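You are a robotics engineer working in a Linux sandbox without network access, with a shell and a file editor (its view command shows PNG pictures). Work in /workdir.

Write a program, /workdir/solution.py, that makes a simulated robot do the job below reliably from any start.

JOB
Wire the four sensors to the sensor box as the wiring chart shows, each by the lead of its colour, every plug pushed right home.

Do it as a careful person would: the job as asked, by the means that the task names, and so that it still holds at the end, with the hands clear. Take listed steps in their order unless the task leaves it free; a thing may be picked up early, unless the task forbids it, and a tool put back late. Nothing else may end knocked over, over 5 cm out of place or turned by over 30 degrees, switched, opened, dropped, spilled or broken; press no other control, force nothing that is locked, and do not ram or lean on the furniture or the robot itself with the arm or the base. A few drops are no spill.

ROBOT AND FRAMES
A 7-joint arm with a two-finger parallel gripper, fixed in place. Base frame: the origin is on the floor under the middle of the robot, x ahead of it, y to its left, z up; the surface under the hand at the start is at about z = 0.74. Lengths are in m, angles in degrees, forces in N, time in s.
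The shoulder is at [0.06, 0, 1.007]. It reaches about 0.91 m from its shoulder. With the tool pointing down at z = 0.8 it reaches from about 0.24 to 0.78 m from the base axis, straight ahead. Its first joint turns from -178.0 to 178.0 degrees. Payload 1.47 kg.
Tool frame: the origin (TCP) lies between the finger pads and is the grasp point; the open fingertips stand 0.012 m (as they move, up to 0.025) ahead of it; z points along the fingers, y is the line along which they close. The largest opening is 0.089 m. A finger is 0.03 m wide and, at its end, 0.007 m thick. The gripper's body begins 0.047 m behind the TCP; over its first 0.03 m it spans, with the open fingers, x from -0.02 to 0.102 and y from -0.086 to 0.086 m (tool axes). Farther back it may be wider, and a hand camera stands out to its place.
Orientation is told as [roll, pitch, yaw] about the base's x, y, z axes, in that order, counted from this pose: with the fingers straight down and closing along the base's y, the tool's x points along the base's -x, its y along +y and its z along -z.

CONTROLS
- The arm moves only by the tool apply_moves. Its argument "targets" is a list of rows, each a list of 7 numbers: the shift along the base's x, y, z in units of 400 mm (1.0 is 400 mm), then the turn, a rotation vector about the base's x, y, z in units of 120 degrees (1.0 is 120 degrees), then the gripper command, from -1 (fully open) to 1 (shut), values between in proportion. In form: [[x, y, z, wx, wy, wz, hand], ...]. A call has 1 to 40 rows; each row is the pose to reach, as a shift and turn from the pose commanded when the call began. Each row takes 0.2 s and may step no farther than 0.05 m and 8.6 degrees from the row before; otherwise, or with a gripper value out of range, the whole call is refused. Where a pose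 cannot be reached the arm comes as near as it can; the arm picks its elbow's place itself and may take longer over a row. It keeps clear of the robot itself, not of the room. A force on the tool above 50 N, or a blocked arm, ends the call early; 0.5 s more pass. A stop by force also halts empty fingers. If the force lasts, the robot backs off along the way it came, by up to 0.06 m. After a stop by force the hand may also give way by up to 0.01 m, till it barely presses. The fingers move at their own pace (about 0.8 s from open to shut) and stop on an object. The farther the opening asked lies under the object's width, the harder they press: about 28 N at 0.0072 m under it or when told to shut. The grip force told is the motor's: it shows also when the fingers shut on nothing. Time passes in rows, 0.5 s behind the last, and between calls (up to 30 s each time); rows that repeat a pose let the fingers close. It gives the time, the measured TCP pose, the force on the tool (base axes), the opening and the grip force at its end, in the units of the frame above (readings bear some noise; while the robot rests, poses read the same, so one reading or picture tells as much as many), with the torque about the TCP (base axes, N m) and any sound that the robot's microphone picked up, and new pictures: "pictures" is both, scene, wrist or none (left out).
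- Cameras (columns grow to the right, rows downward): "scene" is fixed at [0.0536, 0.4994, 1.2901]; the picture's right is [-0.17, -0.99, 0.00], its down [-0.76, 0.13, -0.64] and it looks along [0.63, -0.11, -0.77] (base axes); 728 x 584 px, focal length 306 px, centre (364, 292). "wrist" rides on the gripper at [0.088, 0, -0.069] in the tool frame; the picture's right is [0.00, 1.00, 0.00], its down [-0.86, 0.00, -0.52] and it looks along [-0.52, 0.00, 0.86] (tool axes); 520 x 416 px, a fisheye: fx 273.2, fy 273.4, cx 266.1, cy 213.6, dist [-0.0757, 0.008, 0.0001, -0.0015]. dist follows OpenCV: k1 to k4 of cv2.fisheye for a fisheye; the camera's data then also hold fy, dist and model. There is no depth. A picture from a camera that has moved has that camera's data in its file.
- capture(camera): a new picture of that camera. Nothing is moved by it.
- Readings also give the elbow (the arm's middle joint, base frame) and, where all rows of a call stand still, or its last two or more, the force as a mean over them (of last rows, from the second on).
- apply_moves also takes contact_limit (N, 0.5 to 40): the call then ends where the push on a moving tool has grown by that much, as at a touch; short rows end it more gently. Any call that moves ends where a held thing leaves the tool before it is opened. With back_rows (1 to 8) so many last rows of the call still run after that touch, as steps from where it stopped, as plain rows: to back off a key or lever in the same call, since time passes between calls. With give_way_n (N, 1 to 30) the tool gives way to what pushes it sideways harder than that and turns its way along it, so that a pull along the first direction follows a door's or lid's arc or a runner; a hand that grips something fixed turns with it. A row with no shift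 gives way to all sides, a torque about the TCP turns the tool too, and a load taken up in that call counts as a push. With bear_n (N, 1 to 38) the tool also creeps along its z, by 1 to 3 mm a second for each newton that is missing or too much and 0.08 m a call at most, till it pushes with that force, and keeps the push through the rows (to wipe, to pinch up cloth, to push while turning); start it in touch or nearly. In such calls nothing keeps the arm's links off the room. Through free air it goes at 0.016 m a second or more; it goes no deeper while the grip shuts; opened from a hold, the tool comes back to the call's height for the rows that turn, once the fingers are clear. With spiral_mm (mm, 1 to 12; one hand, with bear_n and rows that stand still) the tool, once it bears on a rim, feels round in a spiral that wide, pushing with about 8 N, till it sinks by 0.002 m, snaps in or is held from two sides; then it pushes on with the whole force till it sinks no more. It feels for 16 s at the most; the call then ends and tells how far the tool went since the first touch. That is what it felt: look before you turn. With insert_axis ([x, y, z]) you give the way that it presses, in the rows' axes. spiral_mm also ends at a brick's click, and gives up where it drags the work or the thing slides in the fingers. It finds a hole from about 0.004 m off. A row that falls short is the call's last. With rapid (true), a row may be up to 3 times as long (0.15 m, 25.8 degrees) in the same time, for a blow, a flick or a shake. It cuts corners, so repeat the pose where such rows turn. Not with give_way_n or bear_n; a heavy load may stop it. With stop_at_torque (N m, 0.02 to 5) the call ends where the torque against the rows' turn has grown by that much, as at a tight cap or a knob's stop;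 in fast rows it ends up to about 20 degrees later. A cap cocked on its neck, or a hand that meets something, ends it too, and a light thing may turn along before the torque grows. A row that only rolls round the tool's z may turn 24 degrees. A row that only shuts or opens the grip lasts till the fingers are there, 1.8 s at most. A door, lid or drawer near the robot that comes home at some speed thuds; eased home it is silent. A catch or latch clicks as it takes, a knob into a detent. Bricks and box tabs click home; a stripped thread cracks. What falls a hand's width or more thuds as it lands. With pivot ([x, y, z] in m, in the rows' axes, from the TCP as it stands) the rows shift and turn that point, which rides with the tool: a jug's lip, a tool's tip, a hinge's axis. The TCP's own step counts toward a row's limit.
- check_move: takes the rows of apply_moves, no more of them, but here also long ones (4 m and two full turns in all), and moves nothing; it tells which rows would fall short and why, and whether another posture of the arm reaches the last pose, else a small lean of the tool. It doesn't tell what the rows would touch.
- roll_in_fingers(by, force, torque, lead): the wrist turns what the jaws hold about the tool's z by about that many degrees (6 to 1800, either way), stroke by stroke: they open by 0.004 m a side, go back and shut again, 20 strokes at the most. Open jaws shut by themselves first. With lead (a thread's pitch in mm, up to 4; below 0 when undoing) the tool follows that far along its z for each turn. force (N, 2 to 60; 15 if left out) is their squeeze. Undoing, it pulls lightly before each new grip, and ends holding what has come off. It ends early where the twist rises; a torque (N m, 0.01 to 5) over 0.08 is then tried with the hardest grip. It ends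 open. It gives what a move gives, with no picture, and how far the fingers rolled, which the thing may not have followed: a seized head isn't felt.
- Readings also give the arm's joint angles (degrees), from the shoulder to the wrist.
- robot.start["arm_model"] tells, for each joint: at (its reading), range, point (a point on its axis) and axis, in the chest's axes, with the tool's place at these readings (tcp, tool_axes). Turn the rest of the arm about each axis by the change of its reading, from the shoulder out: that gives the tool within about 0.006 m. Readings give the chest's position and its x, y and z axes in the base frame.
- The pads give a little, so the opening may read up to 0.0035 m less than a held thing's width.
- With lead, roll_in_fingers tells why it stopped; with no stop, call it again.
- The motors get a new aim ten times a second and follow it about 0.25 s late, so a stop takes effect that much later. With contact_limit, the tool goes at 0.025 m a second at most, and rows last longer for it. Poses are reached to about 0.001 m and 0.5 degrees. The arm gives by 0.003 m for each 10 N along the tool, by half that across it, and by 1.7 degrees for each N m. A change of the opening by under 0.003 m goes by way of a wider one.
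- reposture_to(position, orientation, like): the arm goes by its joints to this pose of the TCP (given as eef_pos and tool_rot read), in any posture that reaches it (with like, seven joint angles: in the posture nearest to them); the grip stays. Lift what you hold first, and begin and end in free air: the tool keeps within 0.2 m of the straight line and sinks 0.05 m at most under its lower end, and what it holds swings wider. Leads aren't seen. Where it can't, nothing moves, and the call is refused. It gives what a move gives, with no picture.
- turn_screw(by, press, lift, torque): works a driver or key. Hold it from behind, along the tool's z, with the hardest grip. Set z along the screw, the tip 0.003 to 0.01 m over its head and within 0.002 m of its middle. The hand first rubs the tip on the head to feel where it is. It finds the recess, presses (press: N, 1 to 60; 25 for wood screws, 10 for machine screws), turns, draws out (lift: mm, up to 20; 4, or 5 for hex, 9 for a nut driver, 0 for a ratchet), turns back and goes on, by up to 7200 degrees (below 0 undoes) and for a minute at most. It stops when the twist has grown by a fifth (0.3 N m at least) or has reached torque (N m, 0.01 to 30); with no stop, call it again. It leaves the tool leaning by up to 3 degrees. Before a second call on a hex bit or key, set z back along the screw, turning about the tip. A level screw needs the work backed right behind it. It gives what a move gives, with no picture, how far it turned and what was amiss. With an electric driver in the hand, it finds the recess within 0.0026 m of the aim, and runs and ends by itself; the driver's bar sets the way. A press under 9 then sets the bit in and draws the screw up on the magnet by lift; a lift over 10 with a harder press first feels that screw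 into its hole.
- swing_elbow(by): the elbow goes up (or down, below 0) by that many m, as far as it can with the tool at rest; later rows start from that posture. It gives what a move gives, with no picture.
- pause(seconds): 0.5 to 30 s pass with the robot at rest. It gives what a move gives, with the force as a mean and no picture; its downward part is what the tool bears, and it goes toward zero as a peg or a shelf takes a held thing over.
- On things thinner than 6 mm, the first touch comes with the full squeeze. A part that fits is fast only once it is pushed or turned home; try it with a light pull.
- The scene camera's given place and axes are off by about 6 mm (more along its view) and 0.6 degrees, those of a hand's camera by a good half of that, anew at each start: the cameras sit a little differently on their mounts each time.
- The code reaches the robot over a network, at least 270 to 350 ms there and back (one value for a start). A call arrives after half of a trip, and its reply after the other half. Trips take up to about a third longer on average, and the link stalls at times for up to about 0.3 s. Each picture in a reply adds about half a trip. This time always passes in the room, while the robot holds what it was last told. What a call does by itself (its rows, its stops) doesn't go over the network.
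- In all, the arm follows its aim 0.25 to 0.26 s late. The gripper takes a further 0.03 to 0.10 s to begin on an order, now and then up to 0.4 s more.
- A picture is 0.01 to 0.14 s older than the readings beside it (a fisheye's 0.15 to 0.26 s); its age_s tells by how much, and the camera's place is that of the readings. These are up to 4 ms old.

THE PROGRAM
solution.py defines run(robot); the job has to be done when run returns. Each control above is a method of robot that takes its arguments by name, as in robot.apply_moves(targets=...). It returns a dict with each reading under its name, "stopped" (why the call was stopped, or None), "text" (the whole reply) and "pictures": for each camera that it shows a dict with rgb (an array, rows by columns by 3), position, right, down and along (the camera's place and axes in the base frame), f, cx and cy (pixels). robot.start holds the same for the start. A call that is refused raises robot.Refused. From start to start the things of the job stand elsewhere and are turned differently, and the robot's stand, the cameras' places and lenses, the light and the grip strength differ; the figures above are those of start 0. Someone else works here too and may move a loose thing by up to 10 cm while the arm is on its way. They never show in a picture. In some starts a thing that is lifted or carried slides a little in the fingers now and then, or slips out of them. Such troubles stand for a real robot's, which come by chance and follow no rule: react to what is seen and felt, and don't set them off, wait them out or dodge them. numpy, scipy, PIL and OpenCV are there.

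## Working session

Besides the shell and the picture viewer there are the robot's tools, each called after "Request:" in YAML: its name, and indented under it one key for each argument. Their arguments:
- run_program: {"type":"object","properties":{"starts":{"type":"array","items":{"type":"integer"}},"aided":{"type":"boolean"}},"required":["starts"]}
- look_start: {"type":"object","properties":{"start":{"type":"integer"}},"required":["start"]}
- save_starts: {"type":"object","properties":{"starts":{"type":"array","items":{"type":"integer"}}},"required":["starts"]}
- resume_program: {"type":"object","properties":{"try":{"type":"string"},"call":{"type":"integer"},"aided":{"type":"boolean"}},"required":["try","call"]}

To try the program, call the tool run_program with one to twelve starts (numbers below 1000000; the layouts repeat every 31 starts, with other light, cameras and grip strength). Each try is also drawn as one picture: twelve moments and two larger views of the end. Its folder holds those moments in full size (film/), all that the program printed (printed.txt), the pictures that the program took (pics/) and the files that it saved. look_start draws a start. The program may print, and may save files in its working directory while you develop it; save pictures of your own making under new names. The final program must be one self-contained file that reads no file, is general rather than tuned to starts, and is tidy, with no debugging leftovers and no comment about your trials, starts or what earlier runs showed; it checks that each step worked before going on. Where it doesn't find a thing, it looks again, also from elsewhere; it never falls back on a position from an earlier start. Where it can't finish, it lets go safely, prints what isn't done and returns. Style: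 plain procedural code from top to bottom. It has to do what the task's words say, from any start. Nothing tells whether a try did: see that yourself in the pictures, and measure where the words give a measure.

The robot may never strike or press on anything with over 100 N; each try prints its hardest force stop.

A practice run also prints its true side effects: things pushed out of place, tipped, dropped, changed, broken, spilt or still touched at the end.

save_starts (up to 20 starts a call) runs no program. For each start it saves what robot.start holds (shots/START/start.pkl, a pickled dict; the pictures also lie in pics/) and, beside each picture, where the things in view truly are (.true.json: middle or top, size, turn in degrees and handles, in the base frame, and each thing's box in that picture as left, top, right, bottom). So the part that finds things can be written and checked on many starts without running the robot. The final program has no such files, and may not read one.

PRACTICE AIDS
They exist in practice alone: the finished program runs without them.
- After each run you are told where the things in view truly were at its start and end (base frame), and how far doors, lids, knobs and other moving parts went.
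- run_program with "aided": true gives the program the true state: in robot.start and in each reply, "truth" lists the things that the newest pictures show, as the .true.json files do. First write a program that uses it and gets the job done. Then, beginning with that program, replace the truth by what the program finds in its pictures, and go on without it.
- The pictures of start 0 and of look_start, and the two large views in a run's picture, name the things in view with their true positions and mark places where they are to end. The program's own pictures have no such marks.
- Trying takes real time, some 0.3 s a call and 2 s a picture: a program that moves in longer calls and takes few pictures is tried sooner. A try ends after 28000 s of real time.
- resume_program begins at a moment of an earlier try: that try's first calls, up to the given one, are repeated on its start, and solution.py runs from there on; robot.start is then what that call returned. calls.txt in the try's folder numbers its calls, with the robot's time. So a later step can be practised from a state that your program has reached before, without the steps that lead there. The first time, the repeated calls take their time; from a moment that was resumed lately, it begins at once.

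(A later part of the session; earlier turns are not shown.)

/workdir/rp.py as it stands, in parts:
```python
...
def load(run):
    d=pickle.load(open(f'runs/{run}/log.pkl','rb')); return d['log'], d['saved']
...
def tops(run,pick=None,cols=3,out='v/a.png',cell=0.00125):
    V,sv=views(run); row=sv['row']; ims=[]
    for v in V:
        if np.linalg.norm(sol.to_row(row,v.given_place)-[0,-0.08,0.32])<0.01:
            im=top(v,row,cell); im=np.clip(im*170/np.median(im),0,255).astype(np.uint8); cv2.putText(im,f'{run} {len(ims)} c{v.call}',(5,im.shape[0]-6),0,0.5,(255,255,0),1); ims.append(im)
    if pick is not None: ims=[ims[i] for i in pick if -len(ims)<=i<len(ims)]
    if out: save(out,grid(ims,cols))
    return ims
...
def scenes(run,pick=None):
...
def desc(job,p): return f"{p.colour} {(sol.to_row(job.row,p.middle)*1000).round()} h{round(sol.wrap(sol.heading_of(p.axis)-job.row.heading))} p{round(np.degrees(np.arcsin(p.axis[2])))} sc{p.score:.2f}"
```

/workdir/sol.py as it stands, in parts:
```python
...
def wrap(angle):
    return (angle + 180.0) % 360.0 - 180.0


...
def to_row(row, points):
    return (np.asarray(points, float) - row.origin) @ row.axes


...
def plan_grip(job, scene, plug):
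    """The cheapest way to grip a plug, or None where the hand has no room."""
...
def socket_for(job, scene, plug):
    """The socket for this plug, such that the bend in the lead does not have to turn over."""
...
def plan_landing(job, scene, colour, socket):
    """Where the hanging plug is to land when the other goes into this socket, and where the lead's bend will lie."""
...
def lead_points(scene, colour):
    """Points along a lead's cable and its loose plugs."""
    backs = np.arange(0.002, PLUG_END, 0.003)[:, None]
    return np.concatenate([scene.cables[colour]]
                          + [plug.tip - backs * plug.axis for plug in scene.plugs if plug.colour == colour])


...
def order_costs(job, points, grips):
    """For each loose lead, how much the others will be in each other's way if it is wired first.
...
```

Request:
run_program:
  starts: [77,84,85,82,83,91,81,62,76,69]

```text
start 77: the program ran to its end; ended at 1223 s after 476 calls; force stops 0; side effects: none; picture: runs/022_start77/film.png
truly, at the start (base frame, m): green lead middle [0.541, 0.33, 0.744]; green plug middle [0.46, 0.401, 0.747], turned -121.0 degrees; green plug middle [0.483, 0.441, 0.747], turned 60.0 degrees; yellow lead middle [0.56, 0.266, 0.743]; yellow plug middle [0.433, 0.278, 0.747], turned 81.0 degrees; yellow plug middle [0.445, 0.322, 0.748], turned -14.0 degrees; purple lead middle [0.174, 0.51, 0.743]; purple plug middle [0.27, 0.424, 0.747], turned 60.0 degrees; purple plug middle [0.294, 0.463, 0.747], turned 61.0 degrees; orange lead middle [0.232, 0.572, 0.743]; orange plug middle [0.344, 0.51, 0.747], turned 73.0 degrees; orange plug middle [0.359, 0.553, 0.747], turned 72.0 degrees
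truly, at the end (base frame, m): green lead middle [0.287, 0.506, 0.773]; green plug middle [0.278, 0.666, 0.78], turned 138.0 degrees; green plug middle [0.459, 0.486, 0.78], turned 147.0 degrees; yellow lead middle [0.287, 0.483, 0.766]; yellow plug middle [0.338, 0.606, 0.78], turned 166.0 degrees; yellow plug middle [0.4, 0.545, 0.78], turned 137.0 degrees; purple lead middle [0.43, 0.34, 0.761]; purple plug middle [0.55, 0.395, 0.78], turned 40.0 degrees; purple plug middle [0.488, 0.456, 0.78], turned 107.0 degrees; orange lead middle [0.445, 0.35, 0.76]; orange plug middle [0.61, 0.335, 0.78], turned 131.0 degrees; orange plug middle [0.429, 0.516, 0.78], turned 144.0 degrees; blue case middle [0.679, 0.148, 0.748], turned -42.0 degrees; orange case middle [0.764, 0.233, 0.748], turned -49.0 degrees
truly, parts that move: brown mailer left inner wall turns from 90 (shut) to 0 (open) degrees: -0 at the start, -0 to -0 on the way, -0 at the end; brown mailer left wall top turns from 90 (shut) to 0 (open) degrees: -0 at the start, -0 to -0 on the way, -0 at the end
0 yellow FLOW [ 126. -196.    7.] 119 0.0 
1 yellow BOX 1 [ 37. -74.   6.] -33 0.0 
2 orange TRAY [-54. -70.   7.] -64 3.1 
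3 orange BOX 2 [ 31. -97.   7.] 43 0.0 
4 purple BOX 4 [ -50. -142.    6.] -81 3.5 
   carry stopped stopped in row 8: the force on the tool changed by [ -90. -128.  184.]
   aside [ 80. -69.   0.] 0
   held back
5 green DOOR [ 45. -18.   7.] 56 4.4 R
   peck 0 -1.2
6 green BOX 3 [-117.  -65.    6.] -3 0.1 
7 purple BOX 4 [ -46. -120.    8.] -76 4.2 R
   carry stopped stopped in row 6: the force on the tool changed by [ -87. -119.  152.]
   aside [ 89. -72.   0.] -25
   held back
8 press [2] [(2, (-2.8, 0.59), 0.0095)]
9 purple BOX 4 [ -50. -114.   31.] -76 0.0 
10 purple AIR [158. -26.   7.] -9 1.0 
11 press [0, 1, 2, 3, 4, 5, 6, 7] []
12 All four sensors are wired to the box.
[-1.1, -1.1, -1.1, -1.1, -1.3, 0.2, -0.2, -0.8] [10.9, 11.4, 10.8, 11.4, 11.0, 11.2, 11.6, 11.5]
cpu 54

start 84: the program ran to its end; ended at 1388 s after 572 calls; force stops 0; side effects: none; picture: runs/022_start84/film.png
truly, at the start (base frame, m): green lead middle [0.524, 0.25, 0.744]; green plug middle [0.483, 0.371, 0.747], turned 6.0 degrees; green plug middle [0.528, 0.379, 0.747], turned 11.0 degrees; yellow lead middle [0.524, 0.204, 0.745]; yellow plug middle [0.424, 0.279, 0.747], turned -138.0 degrees; yellow plug middle [0.454, 0.315, 0.748], turned -125.0 degrees; purple lead middle [0.265, 0.543, 0.745]; purple plug middle [0.335, 0.437, 0.747], turned -137.0 degrees; purple plug middle [0.368, 0.467, 0.747], turned -135.0 degrees; orange lead middle [0.339, 0.506, 0.743]; orange plug middle [0.409, 0.399, 0.747], turned 47.0 degrees; orange plug middle [0.443, 0.431, 0.747], turned 45.0 degrees
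truly, at the end (base frame, m): green lead middle [0.363, 0.428, 0.77]; green plug middle [0.529, 0.415, 0.78], turned 127.0 degrees; green plug middle [0.349, 0.596, 0.78], turned 135.0 degrees; yellow lead middle [0.362, 0.41, 0.761]; yellow plug middle [0.409, 0.535, 0.78], turned 134.0 degrees; yellow plug middle [0.47, 0.474, 0.78], turned -69.0 degrees; purple lead middle [0.501, 0.27, 0.761]; purple plug middle [0.621, 0.323, 0.781], turned -36.0 degrees; purple plug middle [0.559, 0.385, 0.78], turned -43.0 degrees; orange lead middle [0.516, 0.278, 0.766]; orange plug middle [0.681, 0.263, 0.781], turned 96.0 degrees; orange plug middle [0.5, 0.445, 0.78], turned 131.0 degrees; blue case middle [0.75, 0.078, 0.748], turned -42.0 degrees; orange case middle [0.834, 0.163, 0.748], turned -49.0 degrees
truly, parts that move: brown mailer left inner wall turns from 90 (shut) to 0 (open) degrees: -0 at the start, -0 to -0 on the way, -0 at the end; brown mailer left wall top turns from 90 (shut) to 0 (open) degrees: -0 at the start, -0 to -0 on the way, -0 at the end
0 purple BOX 4 [-103.  -94.    7.] -89 2.7 R
1 purple AIR [247. -58.   6.] -33 0.0 
2 press [6] [(6, (-0.0, 0.56), 0.0087)]
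3 yellow FLOW [  13. -180.    6.] 84 1.5 
4 yellow BOX 1 [ -1. -97.   7.] -34 4.2 R
   no nose 0.0145
   peck -1.5 0.5
5 press [2] [(2, (-0.3, 0.62), 0.0089)]
6 cable orange [-122. -113.    4.] 0.043 1.0
   aside [ 47. -82.   0.] 0
   held back
7 press [2] [(2, (-5.1, 0.68), 0.0112)]
   press 2 [-0.3  6.  -1.2] 11.3 False
8 orange TRAY [  30. -196.    6.] -88 0.0 
9 orange BOX 2 [ -45. -143.   15.] 69 0.0 
   hover 0.28 [-0.2  1.9  0. ]
10 orange BOX 2 [ -48. -154.    7.] 75 5.0 
   peck 0 2.2
11 press [3] [(3, (-0.9, 0.63), 0.0089)]
12 cable green [ 166. -186.    4.] 0.126 4.1
   aside [-22. -24.   0.] 25
13 green BOX 3 [ -28. -174.    7.] 81 0.0 
14 green DOOR [-233. -108.    6.] 51 0.0 
15 press [0, 1, 2, 3, 4, 5, 6, 7] []
16 All four sensors are wired to the box.
[-0.1, -0.9, -0.0, 0.1, -0.5, -0.1, 0.1, 0.1] [11.4, 11.1, 11.4, 11.2, 11.0, 10.9, 11.2, 11.2]
cpu 73

start 85: the program ran to its end; ended at 1380 s after 516 calls; force stops 0; side effects: none; picture: runs/022_start85/film.png
truly, at the start (base frame, m): green lead middle [0.499, 0.219, 0.744]; green plug middle [0.402, 0.303, 0.747], turned -137.0 degrees; green plug middle [0.427, 0.322, 0.747], turned -134.0 degrees; yellow lead middle [0.467, 0.165, 0.744]; yellow plug middle [0.348, 0.205, 0.747], turned 65.0 degrees; yellow plug middle [0.357, 0.228, 0.747], turned 71.0 degrees; purple lead middle [0.251, 0.425, 0.752]; purple plug middle [0.333, 0.339, 0.747], turned -135.0 degrees; purple plug middle [0.366, 0.373, 0.747], turned 45.0 degrees; orange lead middle [0.125, 0.521, 0.743]; orange plug middle [0.232, 0.451, 0.747], turned -130.0 degrees; orange plug middle [0.25, 0.493, 0.747], turned 69.0 degrees
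truly, at the end (base frame, m): green lead middle [0.224, 0.43, 0.757]; green plug middle [0.207, 0.596, 0.78], turned 136.0 degrees; green plug middle [0.388, 0.415, 0.78], turned -52.0 degrees; yellow lead middle [0.212, 0.416, 0.762]; yellow plug middle [0.267, 0.536, 0.78], turned -44.0 degrees; yellow plug middle [0.329, 0.474, 0.78], turned -177.0 degrees; purple lead middle [0.356, 0.283, 0.774]; purple plug middle [0.418, 0.385, 0.78], turned 135.0 degrees; purple plug middle [0.479, 0.324, 0.78], turned 137.0 degrees; orange lead middle [0.374, 0.281, 0.76]; orange plug middle [0.54, 0.263, 0.78], turned -42.0 degrees; orange plug middle [0.359, 0.445, 0.78], turned -43.0 degrees; blue case middle [0.608, 0.078, 0.748], turned -42.0 degrees; orange case middle [0.693, 0.163, 0.748], turned -49.0 degrees
truly, parts that move: brown mailer left inner wall turns from 90 (shut) to 0 (open) degrees: -0 at the start, -0 to -0 on the way, -0 at the end; brown mailer left wall top turns from 90 (shut) to 0 (open) degrees: -0 at the start, -0 to -0 on the way, -0 at the end
0 green DOOR [ 83. -85.   8.] 88 0.0 
1 afresh green
   pulled [ -0.1 -25.5  -0.2] 0.0148
2 green BOX 3 [-22. -79.   8.] -51 4.3 
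3 orange BOX 2 [-108.  -49.    6.] -66 1.7 
4 cable orange [  53. -176.    4.] 0.034 0.5
   aside [-26.  27.   0.] 0
5 orange TRAY [ 99. -97.   6.] -55 0.0 
6 yellow BOX 1 [  79. -179.    8.] 135 0.0 
7 yellow FLOW [-185.  -72.    5.] 29 0.0 
8 press [1] [(1, (-1.1, 0.63), 0.0089)]
9 cable purple [-87. -88.   4.] 0.063 7.2
   aside [ 96. -26.   0.] 0
10 cable purple [ -59. -178.   20.] 0.148 4.9
   aside [ 1. 19.  0.] -50
   held back
11 cable purple [   2. -131.   17.] 0.062 1.8
   aside [ 4. 11.  0.] -50
12 purple AIR [ 92. -63.   7.] -41 0.0 
13 purple BOX 4 [ 81. -59.   7.] 34 0.3 
14 press [0, 1, 2, 3, 4, 5, 6, 7] []
15 All four sensors are wired to the box.
[-0.8, -0.8, -0.6, -0.8, -0.7, -0.2, 0.4, -0.3] [11.5, 11.6, 11.4, 11.5, 11.3, 11.5, 11.4, 11.5]
cpu 76

start 82: the program ran to its end; ended at 1262 s after 508 calls; force stops 0; side effects: none; picture: runs/022_start82/film.png
truly, at the start (base frame, m): green lead middle [0.694, 0.113, 0.745]; green plug middle [0.631, 0.224, 0.747], turned 21.0 degrees; green plug middle [0.678, 0.242, 0.747], turned 13.0 degrees; yellow lead middle [0.706, 0.085, 0.745]; yellow plug middle [0.578, 0.111, 0.748], turned 66.0 degrees; yellow plug middle [0.601, 0.154, 0.748], turned -19.0 degrees; purple lead middle [0.303, 0.418, 0.745]; purple plug middle [0.377, 0.311, 0.748], turned -66.0 degrees; purple plug middle [0.399, 0.34, 0.748], turned 16.0 degrees; orange lead middle [0.396, 0.354, 0.743]; orange plug middle [0.496, 0.273, 0.747], turned -119.0 degrees; orange plug middle [0.518, 0.314, 0.747], turned 60.0 degrees
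truly, at the end (base frame, m): green lead middle [0.436, 0.357, 0.764]; green plug middle [0.419, 0.525, 0.78], turned -48.0 degrees; green plug middle [0.6, 0.344, 0.78], turned 139.0 degrees; yellow lead middle [0.423, 0.348, 0.759]; yellow plug middle [0.479, 0.465, 0.78], turned 140.0 degrees; yellow plug middle [0.541, 0.404, 0.78], turned 140.0 degrees; purple lead middle [0.573, 0.196, 0.761]; purple plug middle [0.691, 0.253, 0.78], turned 138.0 degrees; purple plug middle [0.63, 0.315, 0.78], turned 134.0 degrees; orange lead middle [0.585, 0.209, 0.761]; orange plug middle [0.752, 0.193, 0.78], turned 114.0 degrees; orange plug middle [0.571, 0.374, 0.78], turned 133.0 degrees; blue case middle [0.82, 0.007, 0.748], turned -42.0 degrees; orange case middle [0.905, 0.092, 0.748], turned -49.0 degrees
truly, parts that move: brown mailer left inner wall turns from 90 (shut) to 0 (open) degrees: -0 at the start, -0 to -0 on the way, -0 at the end; brown mailer left wall top turns from 90 (shut) to 0 (open) degrees: -0 at the start, -0 to -0 on the way, -0 at the end
0 yellow BOX 1 [ 131. -161.    7.] 113 0.0 
1 yellow FLOW [-227. -118.    5.] 49 1.6 
2 press [1] [(1, (-1.2, 0.64), 0.0084)]
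3 orange TRAY [  24. -133.    6.] -72 0.0 
4 orange BOX 2 [ 55. -87.   8.] 35 0.0 
5 purple BOX 4 [  17. -130.    7.] -120 4.6 R
6 purple AIR [252. -91.  12.] -47 5.8 R
   peck 0 -1.2
7 cable green [184. -91.   5.] 0.035 0.6
   aside [-129.  -94.    0.] 25
   held back
8 green BOX 3 [ 83. -34.   7.] 51 2.4 R
9 green DOOR [-230. -102.    5.] 42 0.0 
   no hole [ 0.6 -4.2 -5.2]
   aside [  5. -18.   0.] 0
10 green DOOR [-243.  -57.    4.] 39 0.0 
   peck 0 2.2
11 press [0, 1, 2, 3, 4, 5, 6, 7] [(0, (-0.7, 0.65), 0.0087)]
   press 7 [ 0.4  8.3 -2.2] 10.4 False
12 All four sensors are wired to the box.
[-0.9, -0.8, -0.4, -0.4, -0.4, -0.1, -0.1, 0.1] [10.1, 10.5, 10.8, 10.5, 10.9, 10.7, 10.4, 10.4]
cpu 63

start 83: the program ran to its end; ended at 721 s after 230 calls; force stops 0; side effects: st yellow lead a on the floor; st yellow lead b on the floor; picture: runs/022_start83/film.png
truly, at the start (base frame, m): green lead middle [0.558, 0.286, 0.743]; green plug middle [0.45, 0.356, 0.747], turned -134.0 degrees; green plug middle [0.481, 0.39, 0.747], turned 48.0 degrees; yellow lead middle [0.434, 0.32, 0.743]; yellow plug middle [0.386, 0.41, 0.747], turned 52.0 degrees; yellow plug middle [0.415, 0.446, 0.747], turned 51.0 degrees; purple lead middle [0.172, 0.57, 0.743]; purple plug middle [0.23, 0.456, 0.747], turned 39.0 degrees; purple plug middle [0.267, 0.484, 0.747], turned 40.0 degrees; orange lead middle [0.247, 0.603, 0.743]; orange plug middle [0.326, 0.503, 0.747], turned 51.0 degrees; orange plug middle [0.357, 0.537, 0.747], turned 50.0 degrees; blue case middle [0.679, 0.148, 0.748], turned -42.0 degrees
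truly, at the end (base frame, m): green lead middle [0.293, 0.501, 0.76]; green plug middle [0.278, 0.667, 0.78], turned 134.0 degrees; green plug middle [0.459, 0.486, 0.78], turned 139.0 degrees; yellow lead middle [0.187, 0.299, 0.005]; yellow plug middle [0.289, 0.29, 0.008], turned 121.0 degrees; yellow plug middle [0.263, 0.203, 0.008], turned 82.0 degrees; purple lead middle [0.431, 0.34, 0.758]; purple plug middle [0.55, 0.395, 0.78], turned -52.0 degrees; purple plug middle [0.489, 0.456, 0.78], turned -63.0 degrees; orange lead middle [0.444, 0.349, 0.765]; orange plug middle [0.61, 0.335, 0.78], turned 137.0 degrees; orange plug middle [0.429, 0.515, 0.78], turned 128.0 degrees; blue case middle [0.679, 0.148, 0.748], turned -42.0 degrees
truly, parts that move: brown mailer left inner wall turns from 90 (shut) to 0 (open) degrees: -0 at the start, -0 to -0 on the way, -0 at the end; brown mailer left wall top turns from 90 (shut) to 0 (open) degrees: -0 at the start, -0 to -0 on the way, -0 at the end
0 green DOOR [  79. -115.    8.] 92 0.0 
1 green BOX 3 [-14. -94.   6.] -41 0.0 
2 purple BOX 4 [ -87. -157.    6.] -97 0.3 
3 purple AIR [ 357. -177.    5.] -77 0.0 
4 orange TRAY [-59. -96.   6.] -86 0.0 
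5 orange BOX 2 [ 87. -57.   5.] 25 0.0 
6 cable yellow [ 184. -163.    4.] 0.143 4.9
   aside [-24.  -2.   0.] 25
7 nothing to grip
8 nothing to grip
9 nothing to grip
10 nothing to grip
11 Not finished: no loose lead was found where it can be gripped. Without a plug: FLOW, BOX 1.
cpu 41

start 91: the program ran to its end; ended at 1107 s after 423 calls; force stops 0; side effects: none; picture: runs/022_start91/film.png
truly, at the start (base frame, m): green lead middle [0.601, 0.151, 0.745]; green plug middle [0.512, 0.244, 0.748], turned 22.0 degrees; green plug middle [0.553, 0.271, 0.747], turned 33.0 degrees; yellow lead middle [0.532, 0.232, 0.743]; yellow plug middle [0.406, 0.256, 0.747], turned 70.0 degrees; yellow plug middle [0.423, 0.299, 0.747], turned 70.0 degrees; purple lead middle [0.21, 0.394, 0.743]; purple plug middle [0.303, 0.307, 0.747], turned 60.0 degrees; purple plug middle [0.329, 0.345, 0.747], turned -125.0 degrees; orange lead middle [0.284, 0.444, 0.743]; orange plug middle [0.395, 0.379, 0.747], turned 73.0 degrees; orange plug middle [0.41, 0.423, 0.747], turned 72.0 degrees
truly, at the end (base frame, m): green lead middle [0.328, 0.395, 0.761]; green plug middle [0.313, 0.561, 0.78], turned -50.0 degrees; green plug middle [0.494, 0.38, 0.78], turned 136.0 degrees; yellow lead middle [0.318, 0.382, 0.761]; yellow plug middle [0.374, 0.5, 0.78], turned -49.0 degrees; yellow plug middle [0.435, 0.439, 0.781], turned 155.0 degrees; purple lead middle [0.465, 0.235, 0.767]; purple plug middle [0.586, 0.288, 0.78], turned -39.0 degrees; purple plug middle [0.524, 0.35, 0.78], turned -42.0 degrees; orange lead middle [0.472, 0.247, 0.772]; orange plug middle [0.645, 0.229, 0.778], turned -68.0 degrees; orange plug middle [0.465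, 0.409, 0.78], turned 94.0 degrees; blue case middle [0.714, 0.042, 0.748], turned -42.0 degrees; orange case middle [0.799, 0.127, 0.748], turned -49.0 degrees
truly, parts that move: brown mailer left inner wall turns from 90 (shut) to 0 (open) degrees: -0 at the start, -0 to -0 on the way, -0 at the end; brown mailer left wall top turns from 90 (shut) to 0 (open) degrees: -0 at the start, -0 to -0 on the way, -0 at the end
0 green DOOR [104. -92.   7.] 74 0.4 
1 green BOX 3 [-17. -88.   5.] -40 1.0 
2 purple BOX 4 [ -47. -150.    7.] -77 3.9 R
3 purple AIR [ 270. -107.    5.] -48 0.0 
4 orange BOX 2 [-46. -33.   6.] -63 0.0 
5 orange TRAY [ 234. -109.    6.] -47 0.0 
6 yellow BOX 1 [  -2. -119.    7.] 104 3.8 
   carry stopped stopped in row 6: the force on the tool changed by [  38. -108.  148.]
   aside [-39. -85.   0.] 0
   held back
7 yellow BOX 1 [   1. -123.   27.] 108 1.3 
8 yellow FLOW [-174.  -23.    6.] 9 1.0 
9 press [0, 1, 2, 3, 4, 5, 6, 7] []
10 All four sensors are wired to the box.
[-0.3, -0.3, -0.5, -0.4, -0.7, 1.0, 0.1, -1.5] [11.3, 11.4, 11.3, 10.6, 11.0, 11.1, 11.0, 10.4]
cpu 40

start 81: the program ran to its end; ended at 1115 s after 432 calls; force stops 0; side effects: none; picture: runs/022_start81/film.png
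truly, at the start (base frame, m): green lead middle [0.566, 0.204, 0.743]; green plug middle [0.445, 0.247, 0.747], turned -123.0 degrees; green plug middle [0.468, 0.287, 0.747], turned 62.0 degrees; yellow lead middle [0.416, 0.169, 0.743]; yellow plug middle [0.305, 0.234, 0.747], turned 53.0 degrees; yellow plug middle [0.335, 0.269, 0.747], turned 50.0 degrees; purple lead middle [0.179, 0.463, 0.743]; purple plug middle [0.206, 0.339, 0.747], turned 24.0 degrees; purple plug middle [0.249, 0.354, 0.747], turned 27.0 degrees; orange lead middle [0.179, 0.541, 0.745]; orange plug middle [0.24, 0.429, 0.748], turned 22.0 degrees; orange plug middle [0.282, 0.462, 0.747], turned 41.0 degrees; wiring chart middle [0.631, 0.526, 0.873], turned -36.0 degrees
truly, at the end (base frame, m): green lead middle [0.257, 0.395, 0.761]; green plug middle [0.242, 0.561, 0.78], turned -101.0 degrees; green plug middle [0.423, 0.38, 0.78], turned 140.0 degrees; yellow lead middle [0.245, 0.383, 0.761]; yellow plug middle [0.302, 0.501, 0.78], turned -105.0 degrees; yellow plug middle [0.364, 0.439, 0.78], turned -127.0 degrees; purple lead middle [0.401, 0.229, 0.766]; purple plug middle [0.453, 0.35, 0.78], turned 136.0 degrees; purple plug middle [0.515, 0.288, 0.78], turned 140.0 degrees; orange lead middle [0.411, 0.243, 0.76]; orange plug middle [0.575, 0.228, 0.78], turned 129.0 degrees; orange plug middle [0.394, 0.409, 0.78], turned 139.0 degrees; blue case middle [0.643, 0.042, 0.748], turned -42.0 degrees; orange case middle [0.728, 0.127, 0.748], turned -49.0 degrees
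truly, parts that move: brown mailer left inner wall turns from 90 (shut) to 0 (open) degrees: -0 at the start, -0 to -0 on the way, -0 at the end; brown mailer left wall top turns from 90 (shut) to 0 (open) degrees: -0 at the start, -0 to -0 on the way, -0 at the end
0 orange TRAY [-117. -113.    6.] -94 1.2 
1 orange BOX 2 [  5. -98.   7.] 57 0.0 
2 green DOOR [ 104. -102.    8.] 105 0.0 
3 green BOX 3 [-99. -86.   6.] -24 0.0 
4 yellow FLOW [  14. -204.    7.] 94 0.0 
5 yellow BOX 1 [ -68. -101.    5.] -32 0.0 
6 cable purple [-190. -161.    4.] 0.066 2.1
   aside [111. -16.   0.] 0
7 purple BOX 4 [  11. -231.    4.] -132 0.0 
8 purple AIR [174. -36.   8.] -12 1.0 
9 press [0, 1, 2, 3, 4, 5, 6, 7] []
10 All four sensors are wired to the box.
[-0.3, -0.7, -0.2, -0.4, -0.6, 1.0, 0.4, 0.2] [11.5, 11.2, 11.2, 11.1, 11.1, 11.2, 11.3, 11.0]
cpu 50

start 62: the program ran to its end; ended at 1291 s after 505 calls; force stops 0; side effects: none; picture: runs/022_start62/film.png
truly, at the start (base frame, m): green lead middle [0.638, 0.274, 0.743]; green plug middle [0.515, 0.307, 0.747], turned -114.0 degrees; green plug middle [0.532, 0.349, 0.747], turned 65.0 degrees; yellow lead middle [0.503, 0.276, 0.743]; yellow plug middle [0.416, 0.348, 0.747], turned -121.0 degrees; yellow plug middle [0.438, 0.389, 0.747], turned 63.0 degrees; purple lead middle [0.193, 0.463, 0.743]; purple plug middle [0.295, 0.386, 0.747], turned -116.0 degrees; purple plug middle [0.315, 0.427, 0.747], turned -116.0 degrees; orange lead middle [0.324, 0.586, 0.743]; orange plug middle [0.383, 0.473, 0.747], turned -152.0 degrees; orange plug middle [0.421, 0.5, 0.747], turned -145.0 degrees
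truly, at the end (base frame, m): green lead middle [0.329, 0.464, 0.762]; green plug middle [0.313, 0.631, 0.78], turned 149.0 degrees; green plug middle [0.494, 0.45, 0.78], turned 141.0 degrees; yellow lead middle [0.299, 0.484, 0.762]; yellow plug middle [0.373, 0.572, 0.78], turned 136.0 degrees; yellow plug middle [0.435, 0.51, 0.78], turned 140.0 degrees; purple lead middle [0.464, 0.305, 0.766]; purple plug middle [0.585, 0.359, 0.78], turned -44.0 degrees; purple plug middle [0.524, 0.421, 0.78], turned -39.0 degrees; orange lead middle [0.475, 0.317, 0.762]; orange plug middle [0.644, 0.3, 0.78], turned 157.0 degrees; orange plug middle [0.465, 0.479, 0.78], turned 138.0 degrees; blue case middle [0.714, 0.113, 0.748], turned -42.0 degrees; orange case middle [0.799, 0.198, 0.748], turned -49.0 degrees
truly, parts that move: brown mailer left inner wall turns from 90 (shut) to 0 (open) degrees: -0 at the start, -0 to -0 on the way, -0 at the end; brown mailer left wall top turns from 90 (shut) to 0 (open) degrees: -0 at the start, -0 to -0 on the way, -0 at the end
0 green DOOR [ 112. -114.    7.] 112 0.0 
1 cable green [-219. -222.    5.] 0.129 4.3
   aside [-67.  16.   0.] 0
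2 green BOX 3 [-119. -121.    7.] -61 0.0 
3 orange TRAY [-48. -83.   6.] -98 0.0 
4 orange BOX 2 [145. -38.   6.] 12 1.0 
5 purple BOX 4 [ -63. -148.    5.] -69 0.2 
6 purple AIR [ 161. -105.    4.] -24 4.6 R
   nose (0, 0, 0) [ 4.8 -0.4  1.7]
   peck 0 -2.9
7 press [6] [(6, (-0.8, 0.65), 0.0084)]
8 yellow BOX 1 [  -1. -108.    7.] 106 1.7 
   carry stopped stopped in row 7: the force on the tool changed by [  34. -102.  157.]
   aside [-42. -93.   0.] 0
9 yellow BOX 1 [ -46. -220.    7.] 134 0.0 
10 yellow FLOW [-183.  -20.    7.] 26 1.5 
11 press [0, 1, 2, 3, 4, 5, 6, 7] []
12 All four sensors are wired to the box.
[-0.3, -0.5, -0.2, -0.7, -0.4, 0.6, 0.2, -0.7] [11.0, 11.3, 11.1, 10.8, 11.1, 11.1, 10.8, 10.4]
cpu 58

start 76: the program ran to its end; ended at 1377 s after 531 calls; force stops 0; side effects: none; picture: runs/022_start76/film.png
truly, at the start (base frame, m): green lead middle [0.583, 0.2, 0.747]; green plug middle [0.497, 0.293, 0.747], turned 46.0 degrees; green plug middle [0.54, 0.312, 0.748], turned -16.0 degrees; yellow lead middle [0.516, 0.169, 0.743]; yellow plug middle [0.4, 0.225, 0.747], turned 60.0 degrees; yellow plug middle [0.424, 0.255, 0.747], turned 57.0 degrees; purple lead middle [0.301, 0.408, 0.743]; purple plug middle [0.412, 0.344, 0.747], turned 72.0 degrees; purple plug middle [0.428, 0.387, 0.747], turned 73.0 degrees; orange lead middle [0.184, 0.527, 0.743]; orange plug middle [0.292, 0.459, 0.747], turned 71.0 degrees; orange plug middle [0.309, 0.502, 0.747], turned 69.0 degrees; blue case middle [0.679, 0.078, 0.748], turned -42.0 degrees; brown mailer left inner wall middle [0.763, 0.016, 0.741], turned to -0.0 degrees (shut 90.0, open 0.0); orange case middle [0.764, 0.163, 0.748], turned -49.0 degrees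; brown mailer left wall top middle [0.784, -0.005, 0.741], turned to -0.0 degrees (shut 90.0, open 0.0)
truly, at the end (base frame, m): green lead middle [0.311, 0.445, 0.76]; green plug middle [0.278, 0.595, 0.779], turned -56.0 degrees; green plug middle [0.459, 0.415, 0.78], turned 132.0 degrees; yellow lead middle [0.283, 0.416, 0.76]; yellow plug middle [0.338, 0.536, 0.78], turned -44.0 degrees; yellow plug middle [0.4, 0.474, 0.78], turned -48.0 degrees; purple lead middle [0.432, 0.269, 0.758]; purple plug middle [0.55, 0.324, 0.781], turned 129.0 degrees; purple plug middle [0.489, 0.385, 0.78], turned 132.0 degrees; orange lead middle [0.437, 0.291, 0.765]; orange plug middle [0.61, 0.264, 0.778], turned -123.0 degrees; orange plug middle [0.429, 0.445, 0.78], turned 93.0 degrees; blue case middle [0.679, 0.078, 0.748], turned -42.0 degrees; orange case middle [0.764, 0.163, 0.748], turned -49.0 degrees
truly, parts that move: brown mailer left inner wall turns from 90 (shut) to 0 (open) degrees: -0 at the start, -0 to -0 on the way, -0 at the end; brown mailer left wall top turns from 90 (shut) to 0 (open) degrees: -0 at the start, -0 to -0 on the way, -0 at the end
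0 green DOOR [107. -77.   9.] 91 0.0 
1 green BOX 3 [ -34. -129.    7.] -82 1.0 
2 orange BOX 2 [-122.  -50.    6.] -65 0.0 
3 orange TRAY [143. -53.   7.] -32 0.0 
4 yellow BOX 1 [  84. -161.    8.] 105 2.5 R
5 yellow FLOW [-259.  -96.    7.] 37 0.0 
6 purple AIR [ 62. -88.   7.] -64 0.7 
   carry stopped stopped in row 7: the force on the tool changed by [  30. -105.  174.]
   aside [57.  9.  0.] 0
   held back
7 purple AIR [ 60. -80.   7.] -48 2.5 R
   carry stopped stopped in row 7: the force on the tool changed by [  35. -108.  176.]
   aside [52. -1.  0.] -25
   held back
8 purple AIR [ 62. -79.   6.] -45 2.4 R
   carry stopped stopped in row 8: the force on the tool changed by [  38. -109.  186.]
   aside [48. -0.  0.] -25
   held back
9 purple AIR [ 64. -79.   7.] -46 1.7 
   carry stopped stopped in row 8: the force on the tool changed by [  36. -106.  177.]
   aside [51. -1.  0.] -25
   held back
10 press [3] [(3, (-3.1, 0.66), 0.0137)]
   press 3 [-0.4  7.5 -2.1] 10.7 False
11 purple AIR [ 64. -80.   7.] -42 1.2 
   carry stopped stopped in row 8: the force on the tool changed by [  40. -107.  176.]
   aside [46.  1.  0.] -25
12 purple AIR [110. -88.   6.] -60 0.0 
13 purple BOX 4 [  41. -106.    7.] 50 0.0 
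14 press [0, 1, 2, 3, 4, 5, 6, 7] []
15 All four sensors are wired to the box.
[-1.0, -0.6, -0.1, -0.5, -0.9, 0.3, 0.3, -1.1] [10.9, 11.0, 11.2, 11.3, 11.2, 11.2, 11.2, 10.6]
cpu 69

start 69: the program ran to its end; ended at 1072 s after 445 calls; force stops 0; side effects: none; picture: runs/022_start69/film.png
truly, at the start (base frame, m): green lead middle [0.557, 0.169, 0.743]; green plug middle [0.457, 0.25, 0.747], turned -142.0 degrees; green plug middle [0.492, 0.28, 0.747], turned 42.0 degrees; yellow lead middle [0.433, 0.091, 0.743]; yellow plug middle [0.366, 0.201, 0.747], turned 21.0 degrees; yellow plug middle [0.41, 0.217, 0.747], turned 21.0 degrees; purple lead middle [0.22, 0.351, 0.743]; purple plug middle [0.289, 0.244, 0.747], turned 43.0 degrees; purple plug middle [0.323, 0.275, 0.747], turned -165.0 degrees; orange lead middle [0.216, 0.44, 0.743]; orange plug middle [0.309, 0.352, 0.747], turned 57.0 degrees; orange plug middle [0.334, 0.39, 0.747], turned 60.0 degrees
truly, at the end (base frame, m): green lead middle [0.293, 0.36, 0.76]; green plug middle [0.277, 0.525, 0.781], turned -153.0 degrees; green plug middle [0.459, 0.344, 0.78], turned 138.0 degrees; yellow lead middle [0.278, 0.35, 0.764]; yellow plug middle [0.337, 0.466, 0.78], turned 134.0 degrees; yellow plug middle [0.4, 0.403, 0.78], turned 137.0 degrees; purple lead middle [0.431, 0.199, 0.759]; purple plug middle [0.55, 0.253, 0.78], turned 98.0 degrees; purple plug middle [0.489, 0.315, 0.78], turned -42.0 degrees; orange lead middle [0.445, 0.208, 0.765]; orange plug middle [0.611, 0.192, 0.781], turned 74.0 degrees; orange plug middle [0.429, 0.374, 0.781], turned 4.0 degrees; blue case middle [0.679, 0.007, 0.748], turned -42.0 degrees; orange case middle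 [0.764, 0.092, 0.748], turned -49.0 degrees
truly, parts that move: brown mailer left inner wall turns from 90 (shut) to 0 (open) degrees: -0 at the start, -0 to -0 on the way, -0 at the end; brown mailer left wall top turns from 90 (shut) to 0 (open) degrees: -0 at the start, -0 to -0 on the way, -0 at the end
0 purple AIR [  -2. -209.    6.] -93 0.0 
1 purple BOX 4 [ 11. -20.   6.] 20 0.0 
2 green DOOR [ 60. -83.   8.] 86 0.0 
3 green BOX 3 [  5. -99.   7.] -50 0.0 
4 yellow FLOW [  32. -176.    8.] 67 5.7 
   nose (0, 0, 0) [10.7  0.8  3.9]
   peck 0 -2.9
5 yellow BOX 1 [-41. -32.   7.] -12 0.0 
6 orange BOX 2 [-74. -66.   6.] -77 0.0 
7 orange TRAY [ 241. -108.    7.] -50 0.0 
8 press [0, 1, 2, 3, 4, 5, 6, 7] []
9 All four sensors are wired to the box.
[-0.3, -0.5, -0.5, -0.5, -0.7, 0.8, -0.3, -0.5] [11.5, 11.8, 11.3, 11.5, 11.5, 11.3, 11.1, 11.2]
cpu 40
```

```bash
cd /workdir && python3 -c "
import rp
rp.tops('022_start83',pick=[0,2,3,4,6,7],cols=2,cell=0.001)
log,sv=rp.load('022_start83')
import sol,numpy as np
for i,(n,kw,r) in enumerate(log):
    if 198<=i<=215 and 'eef_pos' in r: print(i,n,round(r['time_s'],1),(sol.to_row(sv['row'],r['eef_pos'])*1000).round(),round(sol.wrap(r['tool_rot'][2]+180-sv['row'].heading)),r['ft_force'],r.get('heard'),str(r['stopped'])[:30],r['gripper_width'])
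for n,job,sc in rp.scenes('022_start83',pick=[6]):
    for p in sc.plugs: print(rp.desc(job,p))
"
```

```text
198 apply_moves 612.1 [ 129. -251.  208.] 0 [0.2, -0.7, 0.5] None None 0.0257
199 reposture_to 619.2 [ 184. -163.  173.] 68 [1.3, -0.2, -0.1] None None 0.0257
200 apply_moves 621.1 [ 182. -163.   73.] 67 [-0.1, -0.2, 0.3] None None 0.0177
201 apply_moves 622.3 [ 185. -162.   73.] 67 [0.2, 0.2, 0.6] None None 0.0177
202 apply_moves 625.4 [ 185. -162.   25.] 67 [0.3, 0.6, 0.4] None None 0.0177
203 apply_moves 627.6 [ 185. -162.   25.] 67 [-0.5, -0.3, -0.3] None None 0.0041
204 apply_moves 644.2 [  21. -191.  250.] 92 [-0.1, 0.6, -1.5] None None 0.0041
205 apply_moves 654.7 [ 160. -165.   62.] 92 [0.3, 0.8, -0.7] None None 0.0041
206 apply_moves 657.2 [ 160. -163.   31.] 92 [0.3, -0.8, 1.6] None stopped in row 8: the force on 0.0041
207 apply_moves 659.1 [ 160. -163.   31.] 92 [-0.7, -0.7, -0.2] None None 0.0257
208 apply_moves 660.4 [ 160. -162.   43.] 92 [-0.5, -0.6, -0.3] None None 0.0257
209 apply_moves 662.4 [ 158. -163.  182.] 92 [-1.2, 0.0, -0.4] thud, thud None 0.0257
210 reposture_to 666.3 [-130. -249.  205.] 0 [-0.1, 1.3, -0.2] None None 0.0257
211 apply_moves 667.9 [-130. -248.  205.] 0 [-0.3, 0.1, -0.1] None None 0.0257
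212 apply_moves 670.6 [  -1. -159.  239.] 0 [0.0, 0.3, -0.1] None None 0.0257
213 apply_moves 673.2 [ 132. -251.  206.] 0 [0.1, -0.3, -0.2] None None 0.0257
214 reposture_to 677.4 [-209. -278.  236.] 0 [-0.1, 0.0, -0.1] None None 0.0257
215 apply_moves 679.8 [-211. -279.  234.] 0 [-0.5, -0.2, -0.1] None None 0.0257
yellow [  23. -100.    7.] h117 p2 sc0.75
yellow [  30. -123.    7.] h98 p0 sc0.75
```

View /workdir/v/a.png

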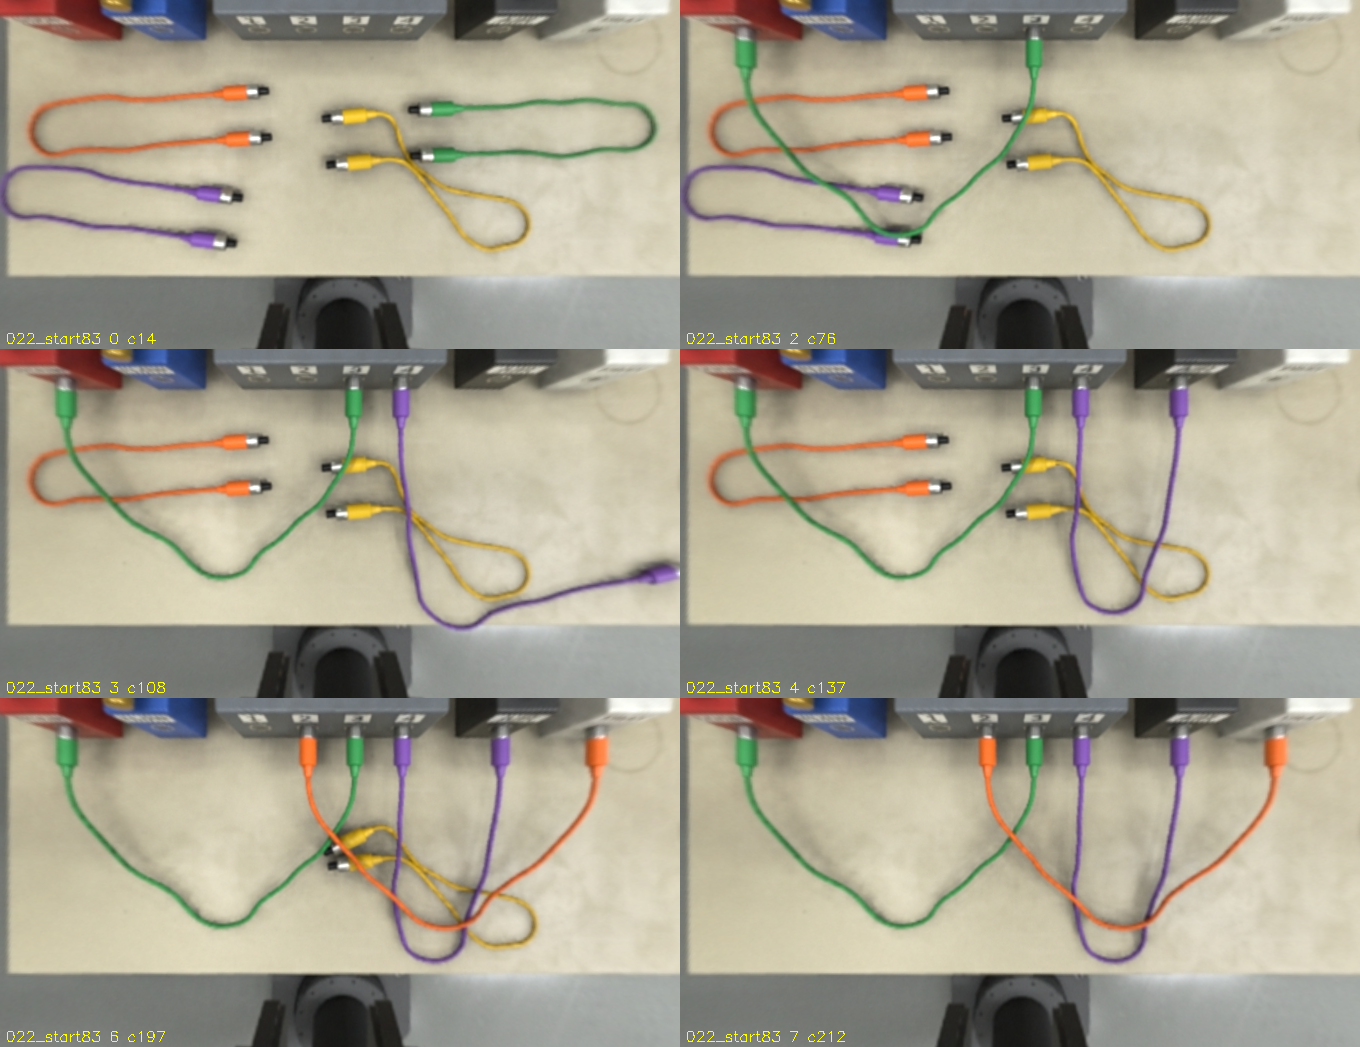

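```bash
cd /workdir && cat > t2.py <<'EOF'
import rp, sol, numpy as np
from collections import Counter
for n,job,sc in rp.scenes('022_start83',pick=[2,4]):
    job.moves=Counter(); job.setbacks=Counter()
    count = {c: list(job.plugged.values()).count(c) for c in sol.LEADS}
    grips = {c: list(filter(None, (sol.plan_grip(job, sc, p) for p in sc.plugs if p.colour == c))) for c in sol.LEADS if count[c] < 2}
    loose = {c: sol.lead_points(sc, c) for c in grips if count[c] == 0}
    print(n, sol.order_costs(job, loose, grips))
    for c in grips:
        for g in grips[c]:
            s=sol.socket_for(job,sc,g.plug); print('  ',rp.desc(job,g.plug),round(g.cost,1),round(4-100*sol.plan_landing(job,sc,c,s).score,1))
EOF
python3 t2.py; grep -h -A2 -E '^[0-9]+ cable' /dev/null; for f in runs/01[4-7]_*/printed.txt runs/02[02]_*/printed.txt; do awk -v f=${f:5:11} '/^[0-9]+ (green|yellow|purple|orange) /{n[$2]++} /^[0-9]+ cable/{ if ($(NF-1)>=0.1) print f, $0, "plug steps so far:", n[$3]+0}' $f; done
```

```text
2 {'yellow': np.float64(7.0), 'purple': np.float64(2.0), 'orange': np.float64(2.0)}
   yellow [  29. -121.    7.] h96 p0 sc0.91 0.0 3.8
   yellow [ 25. -75.   7.] h96 p-1 sc0.71 2.7 0.6
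   purple [-120. -153.    7.] h-97 p-2 sc0.87 0.3 0.0
   orange [-94. -53.   7.] h-85 p-3 sc0.91 2.4 0.3
   orange [-91. -98.   7.] h-86 p-2 sc0.90 0.0 0.2
4 {'yellow': np.float64(1.0), 'orange': np.float64(1.0)}
   yellow [  29. -121.    8.] h96 p-2 sc0.89 0.0 2.9
   yellow [ 25. -75.   7.] h96 p0 sc0.72 6.1 2.2
   orange [-94. -53.   8.] h-85 p-3 sc0.90 2.4 2.7
   orange [-92. -99.   8.] h-86 p-2 sc0.89 0.0 2.6
014_start0/ 8 cable yellow [ 178. -165.    4.] 0.129 4.5 plug steps so far: 0
014_start6/ 5 cable orange [-289.  -44.    4.] 0.158 5.6 plug steps so far: 0
014_start6/ 6 cable orange [-225. -162.   11.] 0.25 10.2 plug steps so far: 0
014_start8/ 14 cable purple [-147. -196.    3.] 0.107 3.5 plug steps so far: 1
014_start9/ 8 cable yellow [ 151. -197.    4.] 0.114 4.0 plug steps so far: 0
014_start9/ 10 cable yellow [ 207. -147.   12.] 0.209 11.2 plug steps so far: 0
014_start9/ 13 cable green [  66. -255.   39.] 0.25 8.9 plug steps so far: 0
014_start9/ 14 cable green [  90. -233.    3.] 0.25 9.8 plug steps so far: 0
014_start9/ 15 cable green [  94. -261.    2.] 0.25 12.2 plug steps so far: 0
015_start10 6 cable orange [-301.  -44.    3.] 0.155 5.4 plug steps so far: 1
015_start5/ 13 cable purple [ -67. -120.    3.] 0.12 3.9 plug steps so far: 2
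016_start19 11 cable purple [-135. -221.    4.] 0.155 5.2 plug steps so far: 0
016_start22 6 cable green [ 168. -225.    2.] 0.171 5.9 plug steps so far: 0
020_start44 2 cable yellow [-135. -214.    4.] 0.122 4.0 plug steps so far: 2
020_start44 5 cable green [-148. -230.    6.] 0.13 4.4 plug steps so far: 1
022_start62 1 cable green [-219. -222.    5.] 0.129 4.3 plug steps so far: 1
022_start83 6 cable yellow [ 184. -163.    4.] 0.143 4.9 plug steps so far: 0
022_start84 12 cable green [ 166. -186.    4.] 0.126 4.1 plug steps so far: 0
022_start85 10 cable purple [ -59. -178.   20.] 0.148 4.9 plug steps so far: 0
```

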